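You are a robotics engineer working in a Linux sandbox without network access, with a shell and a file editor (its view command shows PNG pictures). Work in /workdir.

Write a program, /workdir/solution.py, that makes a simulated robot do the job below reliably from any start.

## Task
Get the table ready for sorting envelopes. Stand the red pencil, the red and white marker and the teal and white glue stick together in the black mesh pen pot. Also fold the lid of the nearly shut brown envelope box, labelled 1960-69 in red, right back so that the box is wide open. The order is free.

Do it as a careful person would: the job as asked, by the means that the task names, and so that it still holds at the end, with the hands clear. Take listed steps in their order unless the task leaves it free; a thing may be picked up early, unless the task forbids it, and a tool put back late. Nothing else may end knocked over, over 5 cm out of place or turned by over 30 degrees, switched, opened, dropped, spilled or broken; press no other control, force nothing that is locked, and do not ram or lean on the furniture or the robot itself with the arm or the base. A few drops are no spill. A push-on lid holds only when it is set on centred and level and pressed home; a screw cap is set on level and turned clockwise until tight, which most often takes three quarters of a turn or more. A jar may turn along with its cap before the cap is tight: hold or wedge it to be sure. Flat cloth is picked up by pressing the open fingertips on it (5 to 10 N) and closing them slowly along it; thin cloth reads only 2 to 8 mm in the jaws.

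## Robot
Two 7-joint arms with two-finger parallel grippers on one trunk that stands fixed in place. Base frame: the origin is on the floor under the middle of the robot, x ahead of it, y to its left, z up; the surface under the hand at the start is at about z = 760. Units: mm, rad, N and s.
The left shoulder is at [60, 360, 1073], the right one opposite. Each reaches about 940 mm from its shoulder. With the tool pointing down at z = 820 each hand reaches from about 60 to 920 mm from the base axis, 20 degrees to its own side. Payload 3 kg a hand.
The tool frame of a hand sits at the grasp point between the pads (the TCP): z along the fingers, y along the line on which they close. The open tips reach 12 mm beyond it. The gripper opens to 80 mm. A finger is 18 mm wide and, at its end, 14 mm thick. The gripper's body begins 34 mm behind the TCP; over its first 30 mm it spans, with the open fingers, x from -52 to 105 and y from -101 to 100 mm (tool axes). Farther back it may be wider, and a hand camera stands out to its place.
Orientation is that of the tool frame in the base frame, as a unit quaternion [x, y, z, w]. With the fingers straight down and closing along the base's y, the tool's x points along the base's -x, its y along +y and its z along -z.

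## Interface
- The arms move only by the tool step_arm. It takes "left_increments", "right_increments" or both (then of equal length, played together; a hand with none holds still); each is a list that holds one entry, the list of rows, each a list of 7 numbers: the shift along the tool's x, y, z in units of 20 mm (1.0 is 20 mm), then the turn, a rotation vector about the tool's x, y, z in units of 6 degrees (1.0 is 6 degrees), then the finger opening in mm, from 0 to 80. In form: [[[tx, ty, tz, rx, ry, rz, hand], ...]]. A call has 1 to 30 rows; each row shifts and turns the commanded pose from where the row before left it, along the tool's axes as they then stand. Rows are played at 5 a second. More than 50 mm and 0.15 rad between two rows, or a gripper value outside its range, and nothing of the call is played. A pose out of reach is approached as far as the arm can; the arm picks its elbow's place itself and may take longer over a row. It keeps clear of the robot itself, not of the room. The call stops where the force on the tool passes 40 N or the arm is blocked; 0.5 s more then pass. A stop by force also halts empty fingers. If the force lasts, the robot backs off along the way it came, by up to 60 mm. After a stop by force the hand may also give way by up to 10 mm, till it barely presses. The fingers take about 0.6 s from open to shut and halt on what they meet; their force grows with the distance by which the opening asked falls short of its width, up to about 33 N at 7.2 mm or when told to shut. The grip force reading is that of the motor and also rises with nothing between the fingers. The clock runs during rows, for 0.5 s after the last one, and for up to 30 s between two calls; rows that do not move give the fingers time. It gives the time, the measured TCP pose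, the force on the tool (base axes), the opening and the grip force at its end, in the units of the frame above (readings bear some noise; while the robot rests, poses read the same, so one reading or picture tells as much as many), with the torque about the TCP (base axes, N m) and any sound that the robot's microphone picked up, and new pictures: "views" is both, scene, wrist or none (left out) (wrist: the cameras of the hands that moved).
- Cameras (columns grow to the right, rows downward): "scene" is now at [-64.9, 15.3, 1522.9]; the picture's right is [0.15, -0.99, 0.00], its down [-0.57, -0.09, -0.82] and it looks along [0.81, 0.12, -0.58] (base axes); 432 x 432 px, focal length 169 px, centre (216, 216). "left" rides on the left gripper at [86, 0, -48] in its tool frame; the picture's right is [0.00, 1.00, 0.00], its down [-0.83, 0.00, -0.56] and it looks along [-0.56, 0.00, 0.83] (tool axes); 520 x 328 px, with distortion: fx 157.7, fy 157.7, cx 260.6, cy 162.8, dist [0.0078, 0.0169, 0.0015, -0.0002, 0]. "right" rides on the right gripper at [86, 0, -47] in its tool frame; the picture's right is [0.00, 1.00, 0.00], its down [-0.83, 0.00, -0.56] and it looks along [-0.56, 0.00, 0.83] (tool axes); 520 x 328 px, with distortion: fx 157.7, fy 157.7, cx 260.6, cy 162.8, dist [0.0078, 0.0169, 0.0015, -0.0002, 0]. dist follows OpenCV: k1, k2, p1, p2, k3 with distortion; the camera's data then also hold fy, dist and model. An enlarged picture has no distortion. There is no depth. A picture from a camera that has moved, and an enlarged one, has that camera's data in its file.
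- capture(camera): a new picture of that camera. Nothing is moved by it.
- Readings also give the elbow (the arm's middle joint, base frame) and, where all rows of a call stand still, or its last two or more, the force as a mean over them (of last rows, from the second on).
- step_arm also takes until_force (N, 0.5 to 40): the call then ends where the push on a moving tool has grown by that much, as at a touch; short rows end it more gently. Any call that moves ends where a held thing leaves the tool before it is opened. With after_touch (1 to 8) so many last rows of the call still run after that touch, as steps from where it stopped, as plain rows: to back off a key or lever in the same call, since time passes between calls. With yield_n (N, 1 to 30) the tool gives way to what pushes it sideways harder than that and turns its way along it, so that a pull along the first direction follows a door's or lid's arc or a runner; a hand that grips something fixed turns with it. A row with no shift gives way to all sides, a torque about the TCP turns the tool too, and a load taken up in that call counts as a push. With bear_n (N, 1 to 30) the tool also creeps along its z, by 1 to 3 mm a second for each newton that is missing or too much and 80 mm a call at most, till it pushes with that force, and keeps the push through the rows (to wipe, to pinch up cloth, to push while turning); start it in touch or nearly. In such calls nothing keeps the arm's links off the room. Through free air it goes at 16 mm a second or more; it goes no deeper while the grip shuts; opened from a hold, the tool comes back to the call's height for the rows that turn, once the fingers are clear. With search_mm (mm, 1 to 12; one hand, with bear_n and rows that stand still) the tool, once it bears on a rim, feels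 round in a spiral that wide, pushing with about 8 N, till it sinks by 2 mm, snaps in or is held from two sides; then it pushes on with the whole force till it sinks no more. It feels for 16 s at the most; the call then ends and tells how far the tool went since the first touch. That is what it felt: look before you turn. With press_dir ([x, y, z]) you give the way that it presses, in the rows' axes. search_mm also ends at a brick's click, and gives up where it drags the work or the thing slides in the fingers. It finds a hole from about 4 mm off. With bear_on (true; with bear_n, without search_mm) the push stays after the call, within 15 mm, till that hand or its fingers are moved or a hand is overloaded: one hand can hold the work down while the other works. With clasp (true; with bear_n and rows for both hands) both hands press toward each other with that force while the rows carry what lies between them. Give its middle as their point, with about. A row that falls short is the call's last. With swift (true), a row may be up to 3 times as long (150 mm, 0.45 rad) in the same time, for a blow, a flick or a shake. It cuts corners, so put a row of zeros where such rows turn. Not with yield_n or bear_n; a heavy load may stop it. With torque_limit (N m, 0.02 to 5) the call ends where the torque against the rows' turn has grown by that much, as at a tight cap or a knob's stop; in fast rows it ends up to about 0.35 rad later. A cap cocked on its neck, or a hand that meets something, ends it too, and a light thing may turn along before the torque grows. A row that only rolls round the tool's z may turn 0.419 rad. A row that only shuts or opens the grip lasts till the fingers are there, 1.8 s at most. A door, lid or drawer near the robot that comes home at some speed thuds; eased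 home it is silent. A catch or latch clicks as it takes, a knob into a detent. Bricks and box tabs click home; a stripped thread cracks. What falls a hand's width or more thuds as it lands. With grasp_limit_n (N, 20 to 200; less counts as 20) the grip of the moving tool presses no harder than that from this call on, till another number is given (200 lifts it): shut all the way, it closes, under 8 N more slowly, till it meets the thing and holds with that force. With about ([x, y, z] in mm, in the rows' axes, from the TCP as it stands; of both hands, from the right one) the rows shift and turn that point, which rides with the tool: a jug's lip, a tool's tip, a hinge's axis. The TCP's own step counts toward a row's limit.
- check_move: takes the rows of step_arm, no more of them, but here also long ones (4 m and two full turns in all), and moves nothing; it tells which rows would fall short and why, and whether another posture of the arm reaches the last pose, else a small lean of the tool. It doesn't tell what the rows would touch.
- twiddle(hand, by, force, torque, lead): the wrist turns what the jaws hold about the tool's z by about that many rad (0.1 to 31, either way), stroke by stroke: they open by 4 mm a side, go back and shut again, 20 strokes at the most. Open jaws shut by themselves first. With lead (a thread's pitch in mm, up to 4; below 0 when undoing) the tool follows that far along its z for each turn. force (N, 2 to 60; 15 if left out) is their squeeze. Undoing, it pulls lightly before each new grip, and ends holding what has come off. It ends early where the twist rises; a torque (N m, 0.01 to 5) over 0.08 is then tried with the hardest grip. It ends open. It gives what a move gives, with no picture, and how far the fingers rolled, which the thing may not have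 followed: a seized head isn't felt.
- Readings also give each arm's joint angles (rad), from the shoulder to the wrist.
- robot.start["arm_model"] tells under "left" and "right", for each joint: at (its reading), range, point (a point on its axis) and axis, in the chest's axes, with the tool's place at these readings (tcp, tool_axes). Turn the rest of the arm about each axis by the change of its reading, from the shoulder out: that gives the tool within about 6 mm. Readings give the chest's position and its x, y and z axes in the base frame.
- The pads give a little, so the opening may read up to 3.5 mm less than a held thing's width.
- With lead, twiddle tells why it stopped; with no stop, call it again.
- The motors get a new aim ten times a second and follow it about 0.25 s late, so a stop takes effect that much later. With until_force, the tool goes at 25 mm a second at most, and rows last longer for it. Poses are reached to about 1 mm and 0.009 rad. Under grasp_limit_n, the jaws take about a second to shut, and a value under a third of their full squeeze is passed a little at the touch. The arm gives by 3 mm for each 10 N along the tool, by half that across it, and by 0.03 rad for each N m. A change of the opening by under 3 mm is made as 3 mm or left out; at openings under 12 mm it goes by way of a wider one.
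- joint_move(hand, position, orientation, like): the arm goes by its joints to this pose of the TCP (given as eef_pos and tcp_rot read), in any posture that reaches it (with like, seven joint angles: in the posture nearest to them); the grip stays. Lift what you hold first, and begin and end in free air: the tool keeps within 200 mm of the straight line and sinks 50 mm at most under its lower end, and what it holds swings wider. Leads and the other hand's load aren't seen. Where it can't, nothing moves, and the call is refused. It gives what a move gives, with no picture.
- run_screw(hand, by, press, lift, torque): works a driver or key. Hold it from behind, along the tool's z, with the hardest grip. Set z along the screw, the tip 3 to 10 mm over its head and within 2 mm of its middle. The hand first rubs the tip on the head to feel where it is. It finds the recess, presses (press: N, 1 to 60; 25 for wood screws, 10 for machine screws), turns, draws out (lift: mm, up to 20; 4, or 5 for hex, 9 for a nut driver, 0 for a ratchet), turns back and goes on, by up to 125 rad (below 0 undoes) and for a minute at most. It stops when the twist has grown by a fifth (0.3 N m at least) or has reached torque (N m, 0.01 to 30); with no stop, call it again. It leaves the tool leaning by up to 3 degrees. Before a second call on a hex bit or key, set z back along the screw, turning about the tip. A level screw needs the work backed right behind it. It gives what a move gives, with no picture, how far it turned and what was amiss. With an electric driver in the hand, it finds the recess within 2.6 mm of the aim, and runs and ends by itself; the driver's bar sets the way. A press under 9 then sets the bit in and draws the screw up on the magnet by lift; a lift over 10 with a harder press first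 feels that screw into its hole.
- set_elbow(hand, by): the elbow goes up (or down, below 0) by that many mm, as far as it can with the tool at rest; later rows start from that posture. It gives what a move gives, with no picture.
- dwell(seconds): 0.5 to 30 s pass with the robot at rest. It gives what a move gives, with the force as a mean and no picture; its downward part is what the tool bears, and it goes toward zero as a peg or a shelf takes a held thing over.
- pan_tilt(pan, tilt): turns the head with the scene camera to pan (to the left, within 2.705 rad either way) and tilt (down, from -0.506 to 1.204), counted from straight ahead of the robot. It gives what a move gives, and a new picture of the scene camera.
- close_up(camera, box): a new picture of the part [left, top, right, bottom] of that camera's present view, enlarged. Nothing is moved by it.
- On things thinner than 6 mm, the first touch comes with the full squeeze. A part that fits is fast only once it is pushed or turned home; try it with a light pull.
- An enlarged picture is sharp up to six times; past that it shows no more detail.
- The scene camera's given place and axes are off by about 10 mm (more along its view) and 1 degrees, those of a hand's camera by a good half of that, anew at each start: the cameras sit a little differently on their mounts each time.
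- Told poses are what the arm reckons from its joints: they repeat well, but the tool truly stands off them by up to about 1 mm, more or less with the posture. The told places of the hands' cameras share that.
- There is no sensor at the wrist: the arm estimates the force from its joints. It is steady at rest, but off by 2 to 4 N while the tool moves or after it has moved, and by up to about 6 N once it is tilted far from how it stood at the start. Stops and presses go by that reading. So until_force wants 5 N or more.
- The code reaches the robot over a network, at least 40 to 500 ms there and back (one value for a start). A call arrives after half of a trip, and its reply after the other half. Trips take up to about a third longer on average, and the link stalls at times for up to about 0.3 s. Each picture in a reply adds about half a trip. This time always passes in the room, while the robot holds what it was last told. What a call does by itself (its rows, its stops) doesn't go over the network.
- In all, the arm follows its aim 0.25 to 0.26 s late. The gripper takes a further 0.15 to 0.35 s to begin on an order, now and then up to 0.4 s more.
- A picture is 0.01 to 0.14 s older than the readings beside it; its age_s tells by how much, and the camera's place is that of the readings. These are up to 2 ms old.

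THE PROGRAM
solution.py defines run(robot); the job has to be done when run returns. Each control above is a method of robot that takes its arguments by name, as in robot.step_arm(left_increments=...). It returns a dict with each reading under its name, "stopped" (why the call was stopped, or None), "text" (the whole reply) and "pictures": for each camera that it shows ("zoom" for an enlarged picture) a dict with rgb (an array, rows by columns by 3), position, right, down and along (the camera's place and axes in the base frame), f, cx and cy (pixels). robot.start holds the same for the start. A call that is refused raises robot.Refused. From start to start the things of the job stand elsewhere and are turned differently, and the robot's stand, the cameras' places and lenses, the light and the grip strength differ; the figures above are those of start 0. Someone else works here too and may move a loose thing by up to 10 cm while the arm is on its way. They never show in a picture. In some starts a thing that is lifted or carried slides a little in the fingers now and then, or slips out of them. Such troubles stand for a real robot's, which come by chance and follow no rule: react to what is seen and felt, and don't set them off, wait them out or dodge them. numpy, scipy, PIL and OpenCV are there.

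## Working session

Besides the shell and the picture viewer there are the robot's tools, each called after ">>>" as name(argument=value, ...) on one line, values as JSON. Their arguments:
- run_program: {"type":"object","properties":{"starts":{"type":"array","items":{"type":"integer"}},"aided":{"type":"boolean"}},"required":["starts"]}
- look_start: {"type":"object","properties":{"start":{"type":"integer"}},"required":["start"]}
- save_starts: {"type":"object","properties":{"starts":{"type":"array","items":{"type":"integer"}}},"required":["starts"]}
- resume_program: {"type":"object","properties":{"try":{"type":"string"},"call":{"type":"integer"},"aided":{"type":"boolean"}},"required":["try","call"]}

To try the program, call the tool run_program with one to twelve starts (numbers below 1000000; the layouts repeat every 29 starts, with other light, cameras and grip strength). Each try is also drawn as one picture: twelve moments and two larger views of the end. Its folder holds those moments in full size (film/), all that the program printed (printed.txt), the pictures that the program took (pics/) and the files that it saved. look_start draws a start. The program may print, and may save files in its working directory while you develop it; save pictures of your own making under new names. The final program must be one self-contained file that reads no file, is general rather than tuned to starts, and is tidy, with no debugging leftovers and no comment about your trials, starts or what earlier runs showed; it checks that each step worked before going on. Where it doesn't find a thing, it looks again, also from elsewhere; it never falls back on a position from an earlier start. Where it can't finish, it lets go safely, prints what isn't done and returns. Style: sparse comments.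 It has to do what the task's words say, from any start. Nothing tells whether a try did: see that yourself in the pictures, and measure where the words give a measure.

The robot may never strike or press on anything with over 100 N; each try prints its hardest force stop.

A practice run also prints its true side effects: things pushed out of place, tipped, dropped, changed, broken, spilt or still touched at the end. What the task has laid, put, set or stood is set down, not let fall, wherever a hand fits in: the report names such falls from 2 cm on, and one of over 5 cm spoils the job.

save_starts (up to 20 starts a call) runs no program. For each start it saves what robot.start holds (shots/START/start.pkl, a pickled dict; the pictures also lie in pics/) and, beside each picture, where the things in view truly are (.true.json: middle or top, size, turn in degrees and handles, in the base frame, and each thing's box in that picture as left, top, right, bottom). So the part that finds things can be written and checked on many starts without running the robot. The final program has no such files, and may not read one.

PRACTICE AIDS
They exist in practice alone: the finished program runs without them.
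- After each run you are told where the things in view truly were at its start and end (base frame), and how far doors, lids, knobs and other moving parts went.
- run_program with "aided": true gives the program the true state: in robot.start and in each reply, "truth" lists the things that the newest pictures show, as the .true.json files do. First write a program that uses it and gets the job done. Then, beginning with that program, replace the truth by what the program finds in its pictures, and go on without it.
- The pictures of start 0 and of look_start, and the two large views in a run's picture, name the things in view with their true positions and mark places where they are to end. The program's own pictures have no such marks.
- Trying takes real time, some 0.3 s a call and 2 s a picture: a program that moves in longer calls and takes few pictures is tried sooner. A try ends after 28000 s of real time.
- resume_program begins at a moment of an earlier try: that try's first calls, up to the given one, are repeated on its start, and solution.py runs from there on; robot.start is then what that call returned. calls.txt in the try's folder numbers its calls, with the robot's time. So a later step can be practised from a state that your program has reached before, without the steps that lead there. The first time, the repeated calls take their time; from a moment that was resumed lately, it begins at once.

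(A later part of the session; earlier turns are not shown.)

```bash
cd /workdir && cat src/e_job.py
```

```text
# ---------------------------------------------------------------- the job

WORK_AREA = np.array([[x, y, z] for x in (190, 740) for y in (-640, 600) for z in (TABLE, TABLE + 140)])


@dataclass
class Grasp:
    arm: Arm
    pos: np.ndarray
    rot: np.ndarray
    direct: bool


def around(points, margin):
    points = np.atleast_2d(points)
    return np.vstack([points + margin * step for step in (X, -X, Y, -Y)])


def hang(held):
    """The held rod's far end in the tool frame, and the tilt of the tool that stands it upright."""
    foot, top = sorted((held.head, held.tail), key=norm, reverse=True)
    return foot, -np.arctan2(foot[0] - top[0], foot[2] - top[2])


def tip_depth(tilt):
    """How far the fingertips reach below the tool's point."""
    return 12 * np.cos(tilt) + 9 * np.abs(np.sin(tilt)) + 1


class Job:
    def __init__(self, robot):
        self.state = dict(robot.start)
        self.left, self.right = self.arms = [Arm(robot, self.state, name) for name in ("left", "right")]
        self.cameras = Cameras(robot, self.state, self.arms)
        self.desk = Desk()
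        self.last_seen, self.handled, self.tried = {}, set(), []
        self.lid_open = False

    # -- finding things

    def make_way(self, arm=None):
        for other in self.arms:
            if other is not arm:
                other.park()

    def calibrate(self, arm):
        self.make_way(arm)
        views = []
        for x, y, z, yaw, tilt in ((470, 250, 1070, 180, 0), (500, 380, 1060, 115, 10), (520, 60, 1070, 245, 10),
                                   (610, 220, 1060, 180, 35), (560, 200, 1090, 90, 35), (470, 200, 1060, 215, -22)):
            pose = np.array([x, y * arm.side, z], float), slanted(np.radians(yaw * arm.side), np.radians(tilt))
            if views:
                arm.move([pose])
            else:
                arm.travel(*pose)
            views.append(self.cameras.wide(arm))
        arm.camera_error = camera_error(views)

    def survey(self):
        """Looks over the table with the head, both arms out of the way."""
        self.make_way()
        view = self.cameras.head(WORK_AREA, 560)
        if self.desk.box is None:
            self.measure_box(find_box(view))
        pot = find_pot(view, np.array([470.0, -20.0, TABLE]), (290, 630))
        if pot is not None:
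            self.last_seen[POT] = pot
        for kind in KINDS:
            rod = kind not in self.desk.inside and find_rod(view, kind, lambda p, more: self.desk.holds(p, 40 + more))
            if rod:
                self.last_seen[kind] = rod.middle

    def measure_box(self, box):
        """Looks at the box's front from near by: where it was seen, or else along the back of the table."""
        arm = self.right
        for y in (100, 0, 200, -100):
            guess = box or Box(650, y, 0, LID_AT_REST)
            rot = slanted(guess.yaw + np.pi, 0)
            self.make_way(arm)
            arm.travel(self.cameras.tool_for(arm, guess.place([-190, -110, TABLE + 340]), rot), rot)
            corners = guess.place([[x, y, z] for x in (-30, 150) for y in (-260, 70) for z in (TABLE, HINGE_Z + 70)])
            box = find_box(self.cameras.close(arm, corners) if box else self.cameras.wide(arm), box)
            if box and np.hypot(box.x - guess.x, box.y - guess.y) < 45:
                self.desk.box = box
                return
        raise Missing("the envelope box was not found")

    def hover(self, spot, height):
        """Brings a hand's camera over the spot, looking straight down."""
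        rots, options = slanted(circle(30), np.radians(34)), []
        for arm in self.arms:
            pos = self.cameras.tool_for(arm, at_height(spot, TABLE + height), rots)
            q, room = arm.postures(pos, rots)
            cost = 0.06 * np.abs(q - arm.joints).sum(1) - np.minimum(room, 0.5) + 9 * (room < 0.1)
            options.append((cost.min(), arm, pos[cost.argmin()], rots[cost.argmin()]))
        _, arm, pos, rot = min(options, key=lambda option: option[0])
        self.make_way(arm)
        arm.travel(pos, rot, height=pos[2])
        return arm

    def places_to_look(self, thing):
        """Where it was last, then where the head sees it, then all along the table."""
        if thing in self.last_seen:
            yield self.last_seen.pop(thing)
        self.survey()
        if thing in self.last_seen:
            yield self.last_seen.pop(thing)
        for x, y in ((-120, -330), (-250, -120), (-120, 30), (-250, 200), (-250, -430), (-180, -650)):
            yield self.desk.box.place([x, y, TABLE])

    def note_rods(self, view, spot, reach):
        """Brings up to date which rods are on the table within reach of the spot."""
        desk = self.desk

        def allowed(points, more):
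            return desk.holds(points, more) & (norm((points - spot)[:, :2]) < reach + more)

        for kind in KINDS:
            rod = kind not in desk.inside and find_rod(view, kind, allowed)
            if rod:
                desk.rods[kind], self.last_seen[kind] = rod, rod.middle

    def locate(self, kind):
        self.desk.rods.pop(kind, None)
        for spot in self.places_to_look(kind):
            arm = self.hover(spot, 390)
            self.note_rods(self.cameras.close(arm, around(at_height(spot, TABLE), 210)), spot, 260)
            if kind in self.desk.rods:
                return
        raise Missing(f"the {kind.name} was not found")

    def inspect_pot(self):
        """Looks into the pot from straight above: its exact place and what stands in it."""
        desk = self.desk
        for spot in self.places_to_look(POT):
            for _ in range(3):
                arm = self.hover(spot, 400)
                view = self.cameras.close(arm, around(at_height(spot, POT_RIM), 85))
                pot = find_pot(view, spot, (45, 45))
                if pot is not None and norm(pot - spot) < 20:
                    desk.pot = self.last_seen[POT] = pot
                    desk.taken = taken_places(view, pot)
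                    tops = {kind: find_in_pot(view, kind, pot) for kind in KINDS if kind in self.handled}
                    desk.inside = {kind: top for kind, top in tops.items() if top is not None}
                    return
                spot = pot if pot is not None else find_pot(self.cameras.close(arm, around(spot, 230)), spot, (190, 190))
                if spot is None:
                    break
        raise Missing("the pen pot was not found")

    # -- grasping

    def rate(self, arm, pos, rot, opening, without=()):
        """How well each pose suits the arm; far below 0 where it does not."""
        clear = self.desk.clearance(pos, rot, opening, without)
        room = np.full(len(pos), -1.0)
        if (clear > 5).any():
            room[clear > 5] = arm.postures(pos[clear > 5], rot[clear > 5])[1]
        return np.where(room > 0.15, np.minimum(room, 0.6) + np.minimum(clear, 25) / 20, -99)

    def grasp_options(self, kind):
        """Places, azimuths and tilts for the tool, the tilt that stands the rod up if it is held by an end, and merits."""
        rod, options = self.desk.rods[kind], []
        if rod.standing:
            top = at_height(rod.middle, TABLE + kind.length - 17)
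            return [(top, a, tilt, tilt, -2 * abs(tilt)) for a in circle(15) for tilt in np.radians([0, -25, 25])]
        for top, down, merit in ((rod.tail, -rod.axis, 0), (rod.head, rod.axis, 1.0 * (kind is GLUE))):
            azimuth = np.arctan2(down[1], down[0])
            for tilt in np.radians([44, 35, 26]):
                pos = at_height(top + kind.inset * down, TABLE + tip_depth(tilt))
                options.append((pos, azimuth, tilt, tilt - np.pi / 2, merit + 1.5 * tilt))
            for tilt in np.radians([26, 0, -15]):
                for share in (0.12, 0.3, 0.5, 0.7, 0.88):
                    pos = at_height(top + share * kind.length * down, TABLE + tip_depth(tilt))
                    options.append((pos, azimuth, tilt, None, -abs(share - 0.5) - abs(tilt)))
        return options

    def plan_grasp(self, kind, before=None):
        """A grasp from which the rod can go into the pot, or else one to bring it to a better place, or None."""
        pos, azimuth, tilt, upright, merit = zip(*self.grasp_options(kind))
        pos, rot, merit = np.array(pos), slanted(azimuth, tilt), np.array(merit)
        for tried in self.tried:
            merit -= 8 * ((norm(pos - tried.pos) < 8) & (norm(rotvec(tried.rot.T @ rot)) < 0.3))
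        over_pot = at_height(self.desk.pot, POT_FLOOR + kind.length - kind.inset)
        best = (-10, None)
        for arm in self.arms:
            at_pot = {t: arm.postures(over_pot, slanted(circle(30), t))[1].max() for t in set(upright) - {None}}
            at_pot = np.array([at_pot.get(t, -1) for t in upright])
            scores = merit + self.rate(arm, pos, rot, self.opening_for(kind), [kind])
            scores += (at_pot > 0.3) * (10 + np.minimum(at_pot, 0.6))
            if before and before.arm is arm:
                scores += 0.5 - 0.3 * norm(rotvec(before.rot.T @ rot))
            i = scores.argmax()
            if scores[i] > best[0]:
                best = (scores[i], Grasp(arm, pos[i], rot[i], at_pot[i] > 0.3))
        return best[1]

    def opening_for(self, kind):
        return 2 * kind.radius + (40 if self.desk.rods[kind].standing else 22)

    def look_again(self, arm, kind):
        """Looks for the rod near its place and tells by how much that has changed."""
        before = self.desk.rods.pop(kind)
        for reach in (30, 140):
            view = self.cameras.close(arm, around([before.head, before.tail], reach + 12))
            rod = find_rod(view, kind, lambda points, more: norm((points - before.middle)[:, :2]) < reach + more)
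            if rod:
                self.desk.rods[kind], self.last_seen[kind] = rod, rod.middle
                return rod.apart(before)
        raise Trouble(f"the {kind.name} is not where it was")

    def pick(self, kind):
        """Grasps the rod, planning anew whenever it turns out to lie elsewhere; None if the hand has no room."""
        grasp = None
        for _ in range(5):
            grasp = self.plan_grasp(kind, grasp)
            if grasp is None:
                return None
            self.tried.append(grasp)
            arm = grasp.arm
            self.make_way(arm)
            arm.grip(self.opening_for(kind))
            above = grasp.pos + 90 * Z
            if norm(arm.pos - above) < 12 and norm(rotvec(arm.rot.T @ grasp.rot)) < 0.1:
                arm.move([(above, grasp.rot)])
            else:
                arm.travel(above, grasp.rot)
            if self.look_again(arm, kind) > 3:
                self.tried.pop()
            elif self.close_on(kind, grasp):
                return grasp
            else:
                arm.rise(above[2])
        raise Trouble(f"the {kind.name} could not be grasped")

    def close_on(self, kind, grasp):
        """Lowers the open fingers round the rod, looking on the way, and shuts them if it is still there."""
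        arm, opening = grasp.arm, grasp.arm.opening
        for height in (38, 3):
            if arm.feel(grasp.pos + height * Z, grasp.rot, 7) or self.look_again(arm, kind) > 6:
                return False
        if kind is PENCIL:
            arm.feel(grasp.pos, grasp.rot, mm=1.2)
        elif not self.desk.rods[kind].standing:
            arm.feel(grasp.pos + 1.5 * Z, grasp.rot, mm=1.2)
        arm.grip(0)
        self.handled.add(kind)
        if not 2 * kind.radius - 4.5 < arm.gap < 2 * kind.radius + 4:
            arm.grip(opening)
            return False
        arm.kind, arm.held = kind, self.desk.rods.pop(kind).seen_from(arm.pos, arm.rot)
        arm.held.head[1] = arm.held.tail[1] = 0
        return True

    def push_clear(self, kind):
        """Pushes a rod that the hand has no room to grasp towards the open table, with the shut fingers."""
        desk, rod, pushes = self.desk, self.desk.rods[kind], []
        line = np.linspace(rod.head, rod.tail, 9)
        for way in heading(circle(30)):
            room = desk.room(line + np.multiply.outer([25, 50, 75], way)[:, None], [kind]).min(1)
            for spot in line[1::2]:
                behind = spot - np.multiply.outer(np.arange(0, 120, 2), way)
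                merit = np.minimum(room, 110).mean() - 25 * abs(way @ rod.axis) - 0.2 * norm(spot - rod.middle)
                pushes.append((merit, behind[(rod.distance(behind) > kind.radius + 22).argmax()], spot + 65 * way))
        azimuth, tilt = np.array([(a, t) for a in circle(20) for t in np.radians([0, -20, 25, 42])]).T
        rot = slanted(azimuth, tilt)
        for _, start, end in sorted(pushes, key=lambda push: -push[0]):
            start, end = (at_height(p - 12 * rot[:, :, 2], TABLE + tip_depth(tilt) + 2) for p in (start, end))
            scores = np.array([np.minimum(self.rate(arm, start, rot, 0), self.rate(arm, end, rot, 0, [kind]))
                               for arm in self.arms])
            if scores.max() > 0:
                which, i = np.unravel_index(scores.argmax(), scores.shape)
                arm = self.arms[which]
                self.make_way(arm)
                arm.grip(0)
                arm.travel(start[i] + 45 * Z, rot[i])
                if not arm.settle(start[i], rot[i], 3):
                    arm.feel(end[i], rot[i], 8)
                    arm.move([(arm.pos + 6 * unit(start[i] - end[i]), rot[i])])
                arm.rise()
                return
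        raise Trouble(f"the hand has no room at the {kind.name}")

    # -- carrying

    def check_grip(self, arm):
        kind = arm.kind
        if arm.gap < 0.7 * kind.radius:
            arm.kind = arm.held = None
            self.last_seen[kind] = arm.pos
            raise Trouble(f"the {kind.name} slipped out of the fingers")

    def has_slid(self, arm):
        """Looks how the rod sits in the fingers, and tells whether that has changed."""
        self.check_grip(arm)
        before, rod = arm.held, arm.held.moved(arm.pos, arm.rot)
        view = self.cameras.close(arm, np.vstack([around([rod.head, rod.tail], 35), arm.pos]))
        arm.held = find_held(view, arm.kind, before, arm.pos, arm.rot)
        return arm.held is not before

    def open_place(self, centre, radii, start, goal):
        """A place round the centre with much room, and not far off the way from the start to the goal."""
        places = centre + np.multiply.outer(radii, heading(circle(20))).reshape(-1, 3)
        detour = norm((places - start)[:, :2]) + norm((places - goal)[:, :2])
        return places[np.argmax(np.minimum(self.desk.room(places), 140) - 0.3 * detour)]

    def low_way(self, arm, stops):
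        """A way through stops of (x, y, azimuth, tilt) for the rod's middle, as low as the things under it allow."""
        held, radius = arm.held, arm.kind.radius
        stops = np.array([[*(arm.pos + arm.rot @ held.middle)[:2], *bearing(arm.rot)], *stops])
        effort = np.cumsum(np.append(0, norm(np.diff(stops, axis=0) / [32, 32, 0.12, 0.12])))
        done = np.linspace(0, effort[-1], 3 * int(effort[-1] + 1) + 1)
        x, y, azimuth, tilt = (np.interp(done, effort, column) for column in stops.T)
        rot = slanted(azimuth, tilt)
        pos = at_height(np.column_stack([x, y, x]) - rot @ held.middle, 0)
        aside = radius * np.cross(Y, held.axis)
        rod = placed(np.vstack([np.linspace(held.head, held.tail, 15) + s * aside for s in (-1, 1)]), pos, rot)
        hand = placed(hand_outline(arm.gap), pos, rot)
        margin = np.minimum(done / 2, 1)[:, None]
        z = np.maximum((self.desk.ground(rod, 22 * margin) + 20 - rod[..., 2]).max(1),
                       (self.desk.ground(hand, 10 * margin) + 12 - hand[..., 2]).max(1))
        return list(zip(at_height(pos, ndimage.maximum_filter1d(z, 5)), rot))[::3]

    def carry(self, arm, pos, rot, merit):
        """Takes the held rod to an open place near the best of the poses, and tells which that is."""
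        (azimuth, tilt), (to_azimuth, to_tilt) = bearing(arm.rot), np.tile(bearing(rot), 2)
        turns = (to_azimuth - azimuth) % (2 * np.pi) - np.repeat([0, 2 * np.pi], len(pos))
        pos, rot = np.tile(pos, (2, 1)), np.tile(rot, (2, 1, 1))
        q, least = np.tile(arm.joints, (len(pos), 1)), 0.5
        for share in np.linspace(0, 1, 7):
            q, room = arm.chain.inverse(at_height(arm.pos + share * (pos - arm.pos), TABLE + 130),
                                        slanted(azimuth + share * turns, 0), q, 12)
            least = np.minimum(least, room + 0.2)
        least = np.minimum(least, arm.chain.inverse(pos, rot, q, 25)[1])
        scores = np.tile(merit, 2) + least - 0.06 * np.abs(turns) - 9 * (least < 0.15)
        start = arm.pos + arm.rot @ arm.held.middle
        for i in np.argsort(-scores)[:8]:
            goal = pos[i] + rot[i] @ arm.held.middle
            near = self.open_place(goal, [0, 120], start, goal)
            away = self.open_place(start, [0, 50, 100], start, near)
            way = self.low_way(arm, [(*away[:2], azimuth, 0), (*near[:2], azimuth + turns[i], 0)])
            if arm.reaches(way[::len(way) // 20 + 1] + [way[-1], (pos[i] + 120 * Z, rot[i]), (pos[i], rot[i])]):
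                arm.move(way, mm=48, rad=0.14)
                self.check_grip(arm)
                return i % len(merit)
        raise Trouble(f"the {arm.name} arm cannot carry the {arm.kind.name} there")

    def come_over(self, arm, pos, rot):
        """Goes on to a pose from near by, over whatever stands in between."""
        azimuth, tilt = bearing(rot)
        now = bearing(arm.rot)[0]
        azimuth = now + (azimuth - now + np.pi) % (2 * np.pi) - np.pi
        way = self.low_way(arm, [(*(pos + rot @ arm.held.middle)[:2], azimuth, tilt)])
        arm.move(way + [(pos, rot)], mm=40, rad=0.14)
        self.check_grip(arm)

    def let_go(self, arm, by):
        arm.grip(arm.gap + by)
        arm.kind = arm.held = None
        arm.move([(arm.pos - 32 * arm.rot[:, 2] + 8 * Z, arm.rot)], mm=10)
        arm.rise(TABLE + 240)

    def rest_poses(self, arm, spot):
        """Poses all round in which the held rod stands or lies on the spot, as suits the grip."""
        upright = hang(arm.held)[1]
        standing = arm.kind is GLUE and abs(upright) < 0.6
        tilt = upright if standing else np.clip(upright - np.copysign(np.pi / 2, upright), -0.26, 0.77)
        rot = slanted(circle(30), tilt)
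        rod = arm.held.moved(0, rot[0])
        depth = max(tip_depth(tilt), arm.kind.radius * (not standing) - min(rod.head[2], rod.tail[2]))
        return at_height(spot - rot @ arm.held.middle, TABLE + depth), rot

    def set_down(self, arm):
        """Puts the held rod on an open part of the table that both arms reach."""
        self.has_slid(arm)
        spots = at_height(level_grid(self.desk.box.place([-190, 0, 0]) * X, (70, 200), 20, 0).reshape(-1, 3), TABLE)
        spot = spots[np.argmax(np.minimum(self.desk.room(spots), 150) - 0.15 * np.abs(spots[:, 1]))]
        pos, rot = self.rest_poses(arm, spot)
        i = self.carry(arm, pos, rot, self.rate(arm, pos, rot, arm.gap + 20))
        self.has_slid(arm)
        pos, rot = self.rest_poses(arm, spot)
        self.come_over(arm, pos[i] + 15 * Z, rot[i])
        arm.settle(pos[i] - 4 * Z, rot[i], 9)
        self.check_grip(arm)
        self.last_seen[arm.kind] = spot
        self.let_go(arm, 20)

    # -- into the pot

    def free_spot(self, kind, blocked):
        """A place in the pot with room all round; a thick rod goes near the wall, to leave room for the next."""
        spots = np.multiply.outer([0, 8, 14, 18, 22, 25], heading(circle(10))).reshape(-1, 3)
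        taken = np.vstack([self.desk.taken, *blocked, self.desk.pot + 99 * X]) - self.desk.pot
        room = np.minimum(norm((spots[:, None] - taken)[..., :2]).min(1), POT_INSIDE + 1 - norm(spots)) - kind.radius
        return spots[np.argmax(room if kind is PENCIL else np.minimum(room, 6.5) + 0.2 * room + 0.15 * norm(spots))]

    def entries(self, arm, spot):
        """Poses all round that bring the rod as near to the pot's floor as the hand can go, and their merits."""
        desk, (foot, upright), azimuth = self.desk, hang(arm.held), circle(15)
        if arm.kind is GLUE and not desk.inside:
            # It is no longer than the pot is deep, so it goes in aslant, with the fingers in the middle of the mouth.
            spot, upright = -16 * heading(azimuth), upright - np.radians(7)
        rot = slanted(azimuth, upright)
        pos = at_height(desk.pot + spot, POT_FLOOR - 6) - rot @ foot
        hand = placed(hand_outline(arm.gap + 6), pos, rot)
        over_rim = np.abs(norm((hand - desk.pot)[..., :2]) - POT_INSIDE - 6) < 7
        short = np.maximum((POT_RIM + 2 - hand[..., 2]) * over_rim, 0).max(1)
        pos = pos + short[:, None] * Z
        clear = desk.clearance(pos + 6 * Z, rot, arm.gap + 12, [POT])
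        return pos, rot, np.minimum(clear, 10) / 8 - np.maximum(short - 6, 0) / 20 - 5 * (short > 24)

    def insert(self, arm):
        """Stands the held rod on the floor of the pot and lets go."""
        kind, blocked, i = arm.kind, [], None
        for _ in range(4):
            spot = self.free_spot(kind, blocked)
            if i is None:
                i = self.carry(arm, *self.entries(arm, spot))
                self.has_slid(arm)
            pos, rot = (part[i] for part in self.entries(arm, spot)[:2])
            foot = hang(arm.held)[0]
            above = at_height(pos, POT_RIM + 18 - (rot @ foot)[2])
            self.come_over(arm, above, rot)
            if not pot_in_place(self.cameras.close(arm, around(at_height(self.desk.pot, POT_RIM), 62)), self.desk.pot):
                raise Trouble("the pen pot is not where it was")
            arm.settle(pos, rot, 12)
            self.check_grip(arm)
            foot = arm.pos + arm.rot @ foot
            if foot[2] < POT_FLOOR + 20:
                break
            blocked.append(foot)
            arm.move([(above, rot)], mm=20)
        else:
            raise Trouble(f"the {kind.name} would not go into the pot")
        if kind is not GLUE and norm(spot) > 5:
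            lean = turn(np.cross(Z, spot), np.arctan2(max(POT_INSIDE - 3 - kind.radius - norm(spot), 0), 94))
            arm.move([(foot + 1.5 * Z + lean @ (arm.pos - foot), lean @ arm.rot)], mm=4, rad=0.03)
        self.last_seen[kind] = foot
        self.let_go(arm, 6 if kind is GLUE else 12)

    def stand(self, kind):
        for _ in range(6):
            if self.desk.taken is None:
                self.inspect_pot()
            if kind in self.desk.inside:
                return
            self.locate(kind)
            grasp = self.pick(kind)
            if grasp is None:
                self.push_clear(kind)
            elif grasp.direct:
                self.insert(grasp.arm)
                self.desk.taken = None
            else:
                self.set_down(grasp.arm)
        raise Trouble(f"the {kind.name} is not in the pot")

    # -- the lid

    def lifter(self, angle, camera_up):
        """The pose in which the slanted fingers of the right hand bear the near corner of the lid's skirt."""
        box, side = self.desk.box, 1 if camera_up else -1
        rot = slanted(box.yaw + side * np.pi / 2, side * np.radians(np.interp(angle, [18, 110], [40, 60])))
        return box.on_lid(-3, SKIRT_OUT, -SKIRT_DEPTH, angle) + rot @ [-9 * side, 0, 7], rot

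    def catcher(self, angle):
        """The pose in which the slanted fingers of the left hand bear the outer edge of the lid's top."""
        box = self.desk.box
        rot = slanted(box.yaw - np.pi / 2, np.pi / 4)
        if angle < 135:
            return box.on_lid(50, LID_WIDTH - 18, 2, angle) - rot @ [9, 0, 12], rot
        return box.on_lid(50, LID_WIDTH, 2, angle) + rot @ [-9, 0, 6], rot

    def fold_lid(self):
        """The right hand lifts the lid over its balance; the left one catches it and eases it down."""
        self.measure_box(self.desk.box)
        box, left, right = self.desk.box, self.left, self.right
        if box.angle < 165:
            start = min(box.angle, 95) - 1.5
            pos, rot = self.lifter(start, False)
            camera_up = self.desk.clearance(np.array([pos, pos - 30 * rot[:, 2]]), rot[None], 0, [box]).min() < 8
            pos, rot = self.lifter(start, camera_up)
            right.grip(0)
            right.travel(pos - 32 * rot[:, 2] + 25 * Z, rot, SAFE_Z + 70 * (start > 40))
            if right.feel(pos - 28 * rot[:, 2], rot, 8) or right.feel(pos, rot, 8):
                raise Trouble("the fingers did not get under the lid")
            right.move([self.lifter(a, camera_up) for a in np.linspace(start, 88, 24)], mm=12)

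            pos, rot = self.catcher(113)
            aside = turn(Z, box.yaw) @ Y
            left.grip(0)
            left.travel(pos + 90 * aside + 30 * Z, rot)
            left.move([(pos, rot)], mm=20)
            right.move([self.lifter(a, camera_up) for a in np.linspace(88, 106, 10)], mm=6)
            right.move([(right.pos - 90 * aside + 50 * Z, right.rot)], mm=25)
            left.move([self.catcher(a) for a in np.linspace(113, 170.5, 20)], mm=12)
            left.move([(left.pos + 32 * aside, rot)], mm=3)
            left.move([(left.pos + 20 * aside + 100 * Z, rot)], mm=25)
        self.check_lid()
        if not self.lid_open:
            raise Trouble("the lid is not wide open")

    def check_lid(self):
        self.make_way()
        box = self.desk.box
        corners = box.place([[x, y, z] for x in (-60, 400) for y in (-250, 250) for z in (TABLE, HINGE_Z + 100)])
        seen = find_box(self.cameras.head(corners, 560), box)
        self.lid_open = bool(seen and seen.angle > 165)

    # -- all of it

    def recover(self):
        """Puts down what is held, takes the hands up, and has the pot looked at again."""
        for arm in self.arms:
            for step in (self.set_down, self.set_down, self.lower_and_release):
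                try:
                    if arm.held:
                        step(arm)
                except Trouble as why:
                    print(why)
            if arm.pos[2] < SAFE_Z - 5:
                arm.play(arm.rows([(arm.pos - 25 * arm.rot[:, 2], arm.rot)], 15, 0.1))
                arm.rise()
        self.desk.taken = None

    def lower_and_release(self, arm):
        self.last_seen[arm.kind] = arm.pos
        arm.feel(at_height(arm.pos, TABLE), arm.rot, mm=3)
        self.let_go(arm, 20)

    def attempt(self, step, *args, tries=3):
        """Tells whether the step worked within so many tries; a search in vain counts for many."""
        while tries > 0:
            try:
                step(*args)
                return True
            except Trouble as why:
                print(why)
                tries -= 7 if isinstance(why, Missing) else 1
                self.recover()
        return False

    def run(self):
        for arm in self.arms:
            self.attempt(self.calibrate, arm)
        if self.attempt(self.survey, tries=8):
            self.attempt(self.stand, GLUE, tries=14)
            self.attempt(self.fold_lid)
            self.attempt(self.stand, MARKER, tries=14)
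            self.attempt(self.stand, PENCIL, tries=14)
        self.attempt(self.make_way)
        missing = [f"the {kind.name} is not in the pen pot" for kind in KINDS if kind not in self.desk.inside]
        missing += [] if self.lid_open else ["the lid is not folded back"]
        print("Not done: " + "; ".join(missing) if missing else "Done.")


def run(robot):
    Job(robot).run()
```

```bash
cd /workdir && cat src/v1_calib.py src/v2_rods.py src/v3_pot.py src/v4_box.py
```

```text
# ---------------------------------------------------------------- seeing

def level_grid(centre, span, step, z):
    """Points of a level plane round the centre, by rows of x and columns of y."""
    xs, ys = (c + np.arange(-int(s / step), int(s / step) + 1) * step for c, s in zip(centre, span))
    return np.stack(np.meshgrid(xs, ys, [z], indexing="ij"), -1)[:, :, 0]


def brightness(view):
    return np.log(view.rgb.astype(np.float32).mean(2) + 12)


def landmarks(view):
    """Rays to marked spots of a view, along the camera's own axes, and what the spots look like from above."""
    grid = level_grid(view.centre, (480, 480), 1.5, TABLE)
    flat = view.sample(brightness(view), grid)
    seen = ndimage.binary_erosion(np.isfinite(flat), iterations=6)
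    flat = np.nan_to_num(flat, nan=float(np.nanmedian(flat)))
    flat = np.uint8(128 + 127 * np.tanh(2.5 * (flat - cv2.GaussianBlur(flat, (0, 0), 14))))
    spots, looks = cv2.SIFT_create(2500, contrastThreshold=0.02).detectAndCompute(flat, np.uint8(seen))
    if len(spots) < 2:
        return None
    points = grid[0, 0] + 1.5 * np.array([[spot.pt[1] - 0.25, spot.pt[0] - 0.25, 0] for spot in spots])
    return unit(points - view.centre) @ view.axes, looks


def camera_error(views):
    """How a hand's camera sits off its told place, such that its rays to the same spot meet."""
    marks = [(view, mark) for view in views for mark in [landmarks(view)] if mark]
    pairs = []
    for (a, (rays_a, looks_a)), (b, (rays_b, looks_b)) in combinations(marks, 2):
        pairs += [(a.centre, a.axes, rays_a[m.queryIdx], b.centre, b.axes, rays_b[m.trainIdx])
                  for m, other in cv2.BFMatcher().knnMatch(looks_a, looks_b, k=2) if m.distance < 0.75 * other.distance]
    if len(pairs) < 30:
        raise Trouble("too little to see for setting up the camera")
    centre_a, axes_a, rays_a, centre_b, axes_b, rays_b = map(np.array, zip(*pairs))

    def misses(error):
        """By what angle each pair of rays misses sideways, and along the base line the table or the floor."""
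        spin = Rotation.from_rotvec(error[3:]).as_matrix()
        u, v = np.einsum("nij,nj->ni", axes_a @ spin, rays_a), np.einsum("nij,nj->ni", axes_b @ spin, rays_b)
        a, b = centre_a + axes_a @ error[:3], centre_b + axes_b @ error[:3]
        base = unit(b - a)
        aside = (np.cross(u, v) * base).sum(1) / np.hypot(norm(np.cross(u, base)), norm(np.cross(v, base)))
        along = []
        for z in (TABLE, 0):
            on_a, on_b = u * (z - a[:, 2:]) / u[:, 2:], v * (z - b[:, 2:]) / v[:, 2:]
            way = unit(base * [1, 1, 0])
            along.append(((a + on_a - b - on_b) * way).sum(1) / np.hypot(norm(on_a), norm(on_b)))
        return np.array([aside, *along])

    scale = np.repeat([6.0, 0.012], 3)
    error = np.zeros(6)
    for spread, levels in ((0.012, False), (0.004, False), (0.003, True), (0.0015, True)):
        near = np.abs(misses(error)) < 4 * spread
        near[1:] &= near[0] & levels
        error = least_squares(lambda e: np.append(misses(e)[near] / spread, 0.5 * e / scale), error,
                              x_scale=scale, loss="cauchy").x
    return error


def is_tinted(kind, along):
    return np.any([(along >= start) & (along <= end) for start, end in kind.tinted], 0)


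def rod_scores(view, kind, heads, axes, potted=False):
    """From 0 to 1, how well the picture shows a rod at each place. In the pot, only its upper part counts."""
    along = np.linspace(0, kind.length, 22)[1:-1]
    along = np.append(along, [kind.tinted[0][0] - 5, kind.tinted[0][1] + 6])
    line = heads[:, None] + along[:, None] * axes[:, None]
    side = unit(np.cross(axes, view.centre - heads))[:, None]
    flank = side * (kind.radius + 2.5 + 1.5 * norm(line - view.centre)[..., None] / view.f)
    points = np.stack([line + kind.radius * np.cross(side, axes[:, None]), line + flank, line - flank])
    middle, left, right = view.sample(view.tints, points)
    apart = middle - 0.7 * np.maximum(left, right) - 0.3 * np.minimum(left, right)
    tinted = is_tinted(kind, along)
    pale = np.clip(apart[..., LIGHT] / 0.5, -0.3, 1) - middle[..., kind.tint]
    marks = np.nan_to_num(np.where(tinted, apart[..., kind.tint], pale))
    if kind is PENCIL and not potted:
        marks = np.where(tinted, np.fmax(marks, 0.6 * pale), marks)
    counts = (line[..., 2] > TABLE + 60 * potted)[:, :-2]
    shares = [(marks[:, :-2] * (counts & part)).sum(1) / np.maximum((counts & part).sum(1), 1)
              for part in (tinted[:-2], ~tinted[:-2])]
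    weight = 0.85 if kind is PENCIL else 0.5
    overrun = np.nan_to_num(middle[:, -2:, kind.tint]).mean(1)
    return weight * shares[0] + (1 - weight) * shares[1] - 0.1 * overrun


def draw_rod(kind, rod, eye, rays, soft):
    """How far each ray meets the rod, and how far a tinted part of it, with edges softened over an angle."""
    start, slope = (eye - rod.head) @ rod.axis, rays @ rod.axis
    offset, across = eye - rod.head - start * rod.axis, rays - slope[:, None] * rod.axis
    sine = np.maximum(norm(across), 0.02)
    reach = -(across @ offset) / sine ** 2
    miss, along = norm(offset + reach[:, None] * across), start + reach * slope
    radius = np.interp(along, *np.transpose(kind.outline))
    chord = np.sqrt(np.maximum(radius ** 2 - miss ** 2, 0) + 0.3) * slope / sine
    blur = soft * norm(eye - rod.head - np.clip(along, 0, kind.length)[:, None] * rod.axis)

    def ramp(mm):
        return np.clip(0.5 + 0.5 * mm / blur, 0, 1)

    cover = ramp(radius - miss) * ramp((kind.length / 2 + np.abs(chord) - np.abs(along - kind.length / 2)) * sine)
    tint = sum((ramp((along - chord - low) * sine) if low > 0 else 1)
               * (ramp((high - along + chord) * sine) if high < kind.length else 1) for low, high in kind.tinted)
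    return cover, cover * tint


def fit_rod(view, kind, place, start, doubt=lambda p: ()):
    """The numbers for which place(numbers) is the rod that the picture shows, and what is left unexplained."""
    numbers = np.array(start, float)
    for margin, soft in ((7, 1.5), (3, 0.5)):
        rod = place(numbers)
        distance = norm(rod.middle - view.centre)
        corners = view.project(np.array([end + 25 * way for end in (rod.head, rod.tail) for way in (*np.eye(3), *-np.eye(3))]))
        low, high = np.clip(corners.min(0), 0, view.size - 2), np.clip(corners.max(0), 2, view.size)
        stride = max(1, int(0.6 * soft * view.f / distance))
        pixels = np.mgrid[int(low[0]):int(high[0]):stride, int(low[1]):int(high[1]):stride].reshape(2, -1).T
        rays = view.rays(pixels + 0.5)
        soft = max(soft / distance, 1.3 / view.f)
        near = draw_rod(kind, rod, view.centre, rays, soft + margin / distance)[0] > 0
        rays, seen = rays[near], view.tints[pixels[near, 1], pixels[near, 0]]
        cover, tint = draw_rod(kind, rod, view.centre, rays, soft)
        if min((cover < 0.1).sum(), (tint > 0.5).sum()) < 8:
            return numbers, np.inf
        ground = np.median(seen[cover < 0.1, LIGHT])
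        rise = max(np.percentile(seen[cover - tint >= 0.5 * (cover - tint).max(), LIGHT], 60) - ground, 0.4)
        solid = np.maximum(seen[:, kind.tint], np.clip((seen[:, LIGHT] - ground) / rise * 1.4 - 0.3, 0, 1))

        def misses(p):
            cover, tint = draw_rod(kind, place(p), view.centre, rays, soft)
            return np.concatenate([np.append(0.7 * (cover - solid), tint - seen[:, kind.tint]) * 30 / len(rays) ** 0.5,
                                   doubt(p)])

        fit = least_squares(lambda shift: misses(numbers + shift - 100), np.full(len(numbers), 100.0),
                            diff_step=1e-3, xtol=2e-4, max_nfev=15)
        numbers = numbers + fit.x - 100
    return numbers, fit.cost


def lying(kind, p):
    """A rod flat on the table: its middle, and its heading in degrees."""
    middle, way = np.array([p[0], p[1], TABLE + kind.radius]), heading(np.radians(p[2])) * kind.length / 2
    return Rod(middle - way, middle + way)


def upright(kind, p, sign):
    """A rod on end, its head up or, with a sign of -1, down."""
    middle, way = np.array([p[0], p[1], TABLE + kind.length / 2]), sign * Z * kind.length / 2
    return Rod(middle + way, middle - way)


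def find_rod(view, kind, allowed):
    """The rod of that kind on the table, with its middle at a place that is allowed, or None."""
    rows, columns = np.nonzero(view.tints[..., kind.tint] > 0.4)
    pixels, cap = np.column_stack([columns, rows]) + 0.5, np.mean(kind.tinted[0])

    def seeds(z):
        points = view.on_level(pixels, z)
        points = points[allowed(points, kind.length / 2 - cap + 5)]
        return points[np.unique(np.round(points[:, :2] / 3), axis=0, return_index=True)[1]]

    caps = seeds(TABLE + kind.radius)
    caps = caps[::len(caps) // 700 + 1]
    angles = np.tile(np.arange(0, 360, 5 if kind is PENCIL else 10), len(caps))
    axes = heading(np.radians(angles))
    heads = np.repeat(caps, len(angles) // max(len(caps), 1), 0) - cap * axes
    ways = [(partial(lying, kind), heads, axes, angles[:, None])]
    for sign in (1, -1) if kind is not PENCIL else ():
        heads = seeds(TABLE + kind.length / 2 + sign * (kind.length / 2 - cap)) + sign * cap * Z
        ways.append((partial(upright, kind, sign=sign), heads, np.tile(-sign * Z, (len(heads), 1)), heads[:, :0]))
    best = (0.5, None)
    for place, heads, axes, more in ways:
        middles = heads + axes * kind.length / 2
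        kept = allowed(middles, 0)
        if kept.any():
            scores = rod_scores(view, kind, heads[kept], axes[kept])
            if scores.max() > 0.35:
                start = np.append(middles[kept][scores.argmax(), :2], more[kept][scores.argmax()])
                starts = [start]
                if kind is PENCIL:
                    starts.append(start + [*heading(np.radians(start[2]))[:2] * (2 * cap - kind.length), 180])
                numbers, left = min((fit_rod(view, kind, place, start) for start in starts), key=lambda fit: fit[1])
                rod = place(numbers)
                score = rod_scores(view, kind, rod.head[None], rod.axis[None])[0]
                if DEBUG: print('   ',kind.name,rod.middle.round(1),rod.axis.round(2),'coarse %.2f fine %.2f left %.1f'%(scores.max(),score,left))
                best = max(best, (score, rod), key=lambda pair: pair[0])
    return best[1]


def find_held(view, kind, held, pos, rot):
    """How the rod sits in the tool frame now: it may have slid along itself or swung about the pads, most likely down.

    Rod and camera lie in the tool's plane of x and z, whose points are complex numbers here."""
    eye, head, axis, middle, up = (p[0] + 1j * p[2] for p in (
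        rot.T @ (view.centre - pos), held.head, held.axis, held.middle, rot[2]))
    rays = np.exp(1j * np.radians(np.arange(62, 150, 0.3)))
    rays = rays[(eye / rays).imag < -15]
    swing, slide = np.mgrid[-45:46, -30:31].reshape(2, -1, 1)
    spin, unmoved = np.exp(-1j * np.radians(swing)), len(swing) // 2
    offset, slope = (eye / spin - head) / axis - slide, rays / spin / axis
    reach = (kind.radius * np.sign(offset.imag) - offset.imag) / slope.imag
    along = np.where(reach > 0, offset.real + reach * slope.real, -1)

    line = eye + rays * np.minimum(np.abs(reach[unmoved]), 170)
    points = pos + np.column_stack([line.real, 0 * line.real, line.imag]) @ rot.T
    aside = rot[:, 1] * (kind.radius + 6)
    seen, left, right = view.sample(view.tints, np.array([points, points + aside, points - aside]))
    tint = seen[:, kind.tint]
    pale = np.clip((seen - np.minimum(left, right))[:, LIGHT] / 0.6, 0, 1) * (1 - tint)
    marks = np.where(is_tinted(kind, along), tint + 0.3 * pale, pale) - 0.45
    rise = (((middle + slide * axis) * spin - middle) * np.conj(up)).real
    doubt = 0.12 * np.hypot(swing * kind.length / 70, slide) + 0.4 * np.maximum(rise, 0)
    scores = np.nansum(marks * (along > 0) * (along < kind.length), 1) - doubt[:, 0]
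    best = scores.argmax()
    if DEBUG: global INFO; INFO = swing[best, 0], slide[best, 0], scores[best], scores[unmoved], scores[best] - scores[unmoved]
    if scores[best] < scores[unmoved] + 4:
        return held
    return held.moved(slide[best] * held.axis, np.eye(3)).moved(0, turn(Y, np.radians(swing[best, 0])))
DEBUG=False


def ring_scores(view, centre, span, step, radius, z):
    """For the places of a level grid, how well the picture's edges follow a ring round them."""
    reach = int((radius + 6) / step)
    grid = level_grid(centre, np.asarray(span) + reach * step, step, z)
    flat = view.sample(brightness(view), grid)
    slope = np.nan_to_num(np.gradient(cv2.GaussianBlur(flat, (0, 0), 0.9 / step), step)).astype(np.float32)
    slope = slope[0] + 1j * slope[1]
    edges = slope ** 2 / (np.abs(slope) ** 2 + 0.02 ** 2) * (np.nan_to_num(flat) < np.log(170))
    offset = np.mgrid[-reach:reach + 1, -reach:reach + 1] * step
    offset = offset[0] + 1j * offset[1]
    band = np.exp(-0.5 * ((np.abs(offset) - radius) / 1.6) ** 2)
    scores = fftconvolve(edges, band * np.exp(-2j * np.angle(offset)), "valid").real
    seen = fftconvolve(np.isfinite(flat), band, "valid")
    return grid[reach:-reach, reach:-reach], scores / np.maximum(seen, 0.35 * band.sum())


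def find_pot(view, centre, span):
    """The middle of the pot's foot, known by its rim and its base ring, or None."""
    step = max(0.7, min(norm(centre - view.centre) / view.f, max(span) / 120))
    grid, rim = ring_scores(view, centre, span, step, 39.3, POT_RIM - 3)
    base = ring_scores(view, centre, span, step, 39.8, TABLE + 11)[1]
    scores = rim + 0.6 * ndimage.maximum_filter(base, int(2 / step) * 2 + 1) + 0.2 * base
    best = np.unravel_index(scores.argmax(), scores.shape)
    if DEBUG:
        far = norm(grid - grid[best]) > 25
        global INFO; INFO = rim[best], base[best], scores[best], scores[far].max() if far.any() else 0
    return at_height(grid[best], TABLE) if scores[best] > 0.8 else None


def pot_in_place(view, pot):
    """Whether what shows of the rim is where it belongs."""
    grid, rim = ring_scores(view, pot, (20, 20), 0.7, 39.3, POT_RIM - 3)
    near = norm((grid - pot)[..., :2]) < 7
    if DEBUG: global INFO; INFO = rim[near].max(), rim[~near].max(), *(grid.reshape(-1,3)[rim.argmax()] - pot)[:2]
    return rim[near].max() > max(0.2, 0.8 * rim[~near].max())


def marks_in_pot(view, pot, z):
    """A level grid over the pot, its points' distance from the middle, and where it shows red, teal and white."""
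    grid = level_grid(pot, (70, 70), 1, z)
    red, teal, light = np.moveaxis(np.nan_to_num(view.sample(view.tints, grid)), -1, 0)
    out = norm((grid - pot)[..., :2])
    return grid, out, (red > 0.4, teal > 0.4, light > np.percentile(light[out < 30], 25) + 1)


def taken_places(view, pot):
    """The points of the pot's mouth under which something stands."""
    grid, out, marks = marks_in_pot(view, pot, POT_RIM + 3)
    return grid[ndimage.binary_opening(np.any(marks, 0), iterations=2) & (out < POT_INSIDE)]


def find_in_pot(view, kind, pot):
    """The top of such a rod if it stands in the pot, else None. A thick one shows as a disc, the pencil as a line."""
    if kind is PENCIL:
        feet = level_grid(pot, (32, 32), 4, POT_FLOOR).reshape(-1, 3)
        feet = feet[norm((feet - pot)[:, :2]) < 33]
        rests = at_height(pot + np.multiply.outer([33, 24], heading(circle(6))).reshape(-1, 3), POT_RIM)
        axes = unit(rests[:, None] - feet).reshape(-1, 3)
        feet = np.tile(feet, (len(rests), 1))
        tops = feet + kind.length * axes
        scores = np.maximum(rod_scores(view, kind, feet, axes, True), rod_scores(view, kind, tops, -axes, True))
        if DEBUG: global INFO; INFO = scores.max()
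        return tops[scores.argmax()] if scores.max() > 0.5 else None
    grid, out, marks = marks_in_pot(view, pot, POT_FLOOR + kind.length)
    discs = [marks[kind.tint]] + [marks[LIGHT]] * (kind is GLUE)
    size = np.max([ndimage.distance_transform_edt(ndimage.binary_fill_holes(disc)) for disc in discs], 0)
    size *= out < (32 if kind is GLUE else 52)
    if DEBUG: INFO = size.max()
    return grid[np.unravel_index(size.argmax(), size.shape)] if size.max() > 0.78 * kind.radius else None


def warmth(view):
    """Red less blue: high on brown card, low on the table, the label and the envelopes."""
    return cv2.GaussianBlur(view.rgb[..., 0].astype(np.float32) - view.rgb[..., 2], (0, 0), 0.7)


def front_marks(width):
    """Pairs of points, a warm one and a cold one, across the edges of the box's front and of its label."""
    edges = (((-3, 0), (-167, 0), (0, 1), 14), ((2, 8), (2, 100), (-1, 0), 8), ((-172, 8), (-172, 60), (1, 0), 3),
             ((-31, 17), (-130, 17), (0, -1), 8), ((-31, 51), (-130, 51), (0, 1), 8), ((-26, 21), (-26, 47), (1, 0), 4),
             ((-135, 21), (-135, 47), (-1, 0), 4), ((-51, 21), (-51, 47), (-1, 0), 2))
    pairs = np.hstack([np.linspace(start, end, count) + width * np.multiply.outer([1, -1], way)[:, None]
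                       for start, end, way, count in edges])
    return np.insert(pairs + [0, TABLE], 0, 1.5, -1)


def lid_angle(view, box):
    """The lid's angle: at rest while card covers the envelopes, else that of its edge against the dark."""
    warm = warmth(view)
    card = np.nanmedian(view.sample(warm, box.place([[1.5, y, TABLE + 62] for y in range(-160, -10, 5)])))
    top = view.sample(warm, box.place([[x, y, HINGE_Z] for x in range(25, 90, 8) for y in range(-165, -75, 8)]))
    if not (top < 0.5 * card).mean() > 0.5:
        return LID_AT_REST
    angles = np.arange(60, 200, 2.0)
    pairs = np.array([[[box.on_lid(0, out, up, angle) for out in range(15, 115, 5)] for up in (-7, 7)] for angle in angles])
    inner, outer = view.sample(warm, pairs).transpose(1, 0, 2)
    return angles[np.nan_to_num(np.tanh((inner - outer) / (0.5 * card))).mean(1).argmax()]


def find_box(view, near=None):
    """The box with the label and the nearly shut lid or, near where it was, with its lid at any angle; or None."""
    warm = warmth(view)

    def best_of(middle, span, step, yaws, width):
        marks, skirt = front_marks(width), [[0, y, HINGE_Z + 14] for y in range(-160, -100, 10)]
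        places = level_grid(middle, span, step, 0).reshape(-1, 1, 3)
        best = (-1, None)
        for yaw in yaws:
            warmer, colder = view.sample(warm, places + (marks @ turn(Z, yaw).T)[:, None])
            scores = np.nan_to_num(np.tanh((warmer - colder) / 18)).mean(1)
            if near is None:
                shut = np.nan_to_num(view.sample(warm, places + skirt @ turn(Z, yaw).T)).mean(1)
                scores *= np.clip(shut / np.maximum(np.nan_to_num(warmer[:, :14]).mean(1), 10), 0.4, 1)
            if scores.max() > best[0]:
                best = (scores.max(), Box(*places[scores.argmax(), 0, :2], yaw, LID_AT_REST))
        return best

    middle, span = ((near.x, near.y), (60, 60)) if near else ((680, 100), (180, 320))
    score, box = best_of(middle, span, 4, np.radians([-12, -6, 0, 6, 12]), 5)
    for step, width in ((1.5, 3), (0.5, 1.5)):
        box = best_of((box.x, box.y), (4 * step, 4 * step), step, box.yaw + np.radians(np.arange(-3, 4) * step * 0.7), width)[1]
    if DEBUG: global INFO; INFO = score
    if score < 0.5:
        return None
    box.angle = lid_angle(view, box)
    return box
```

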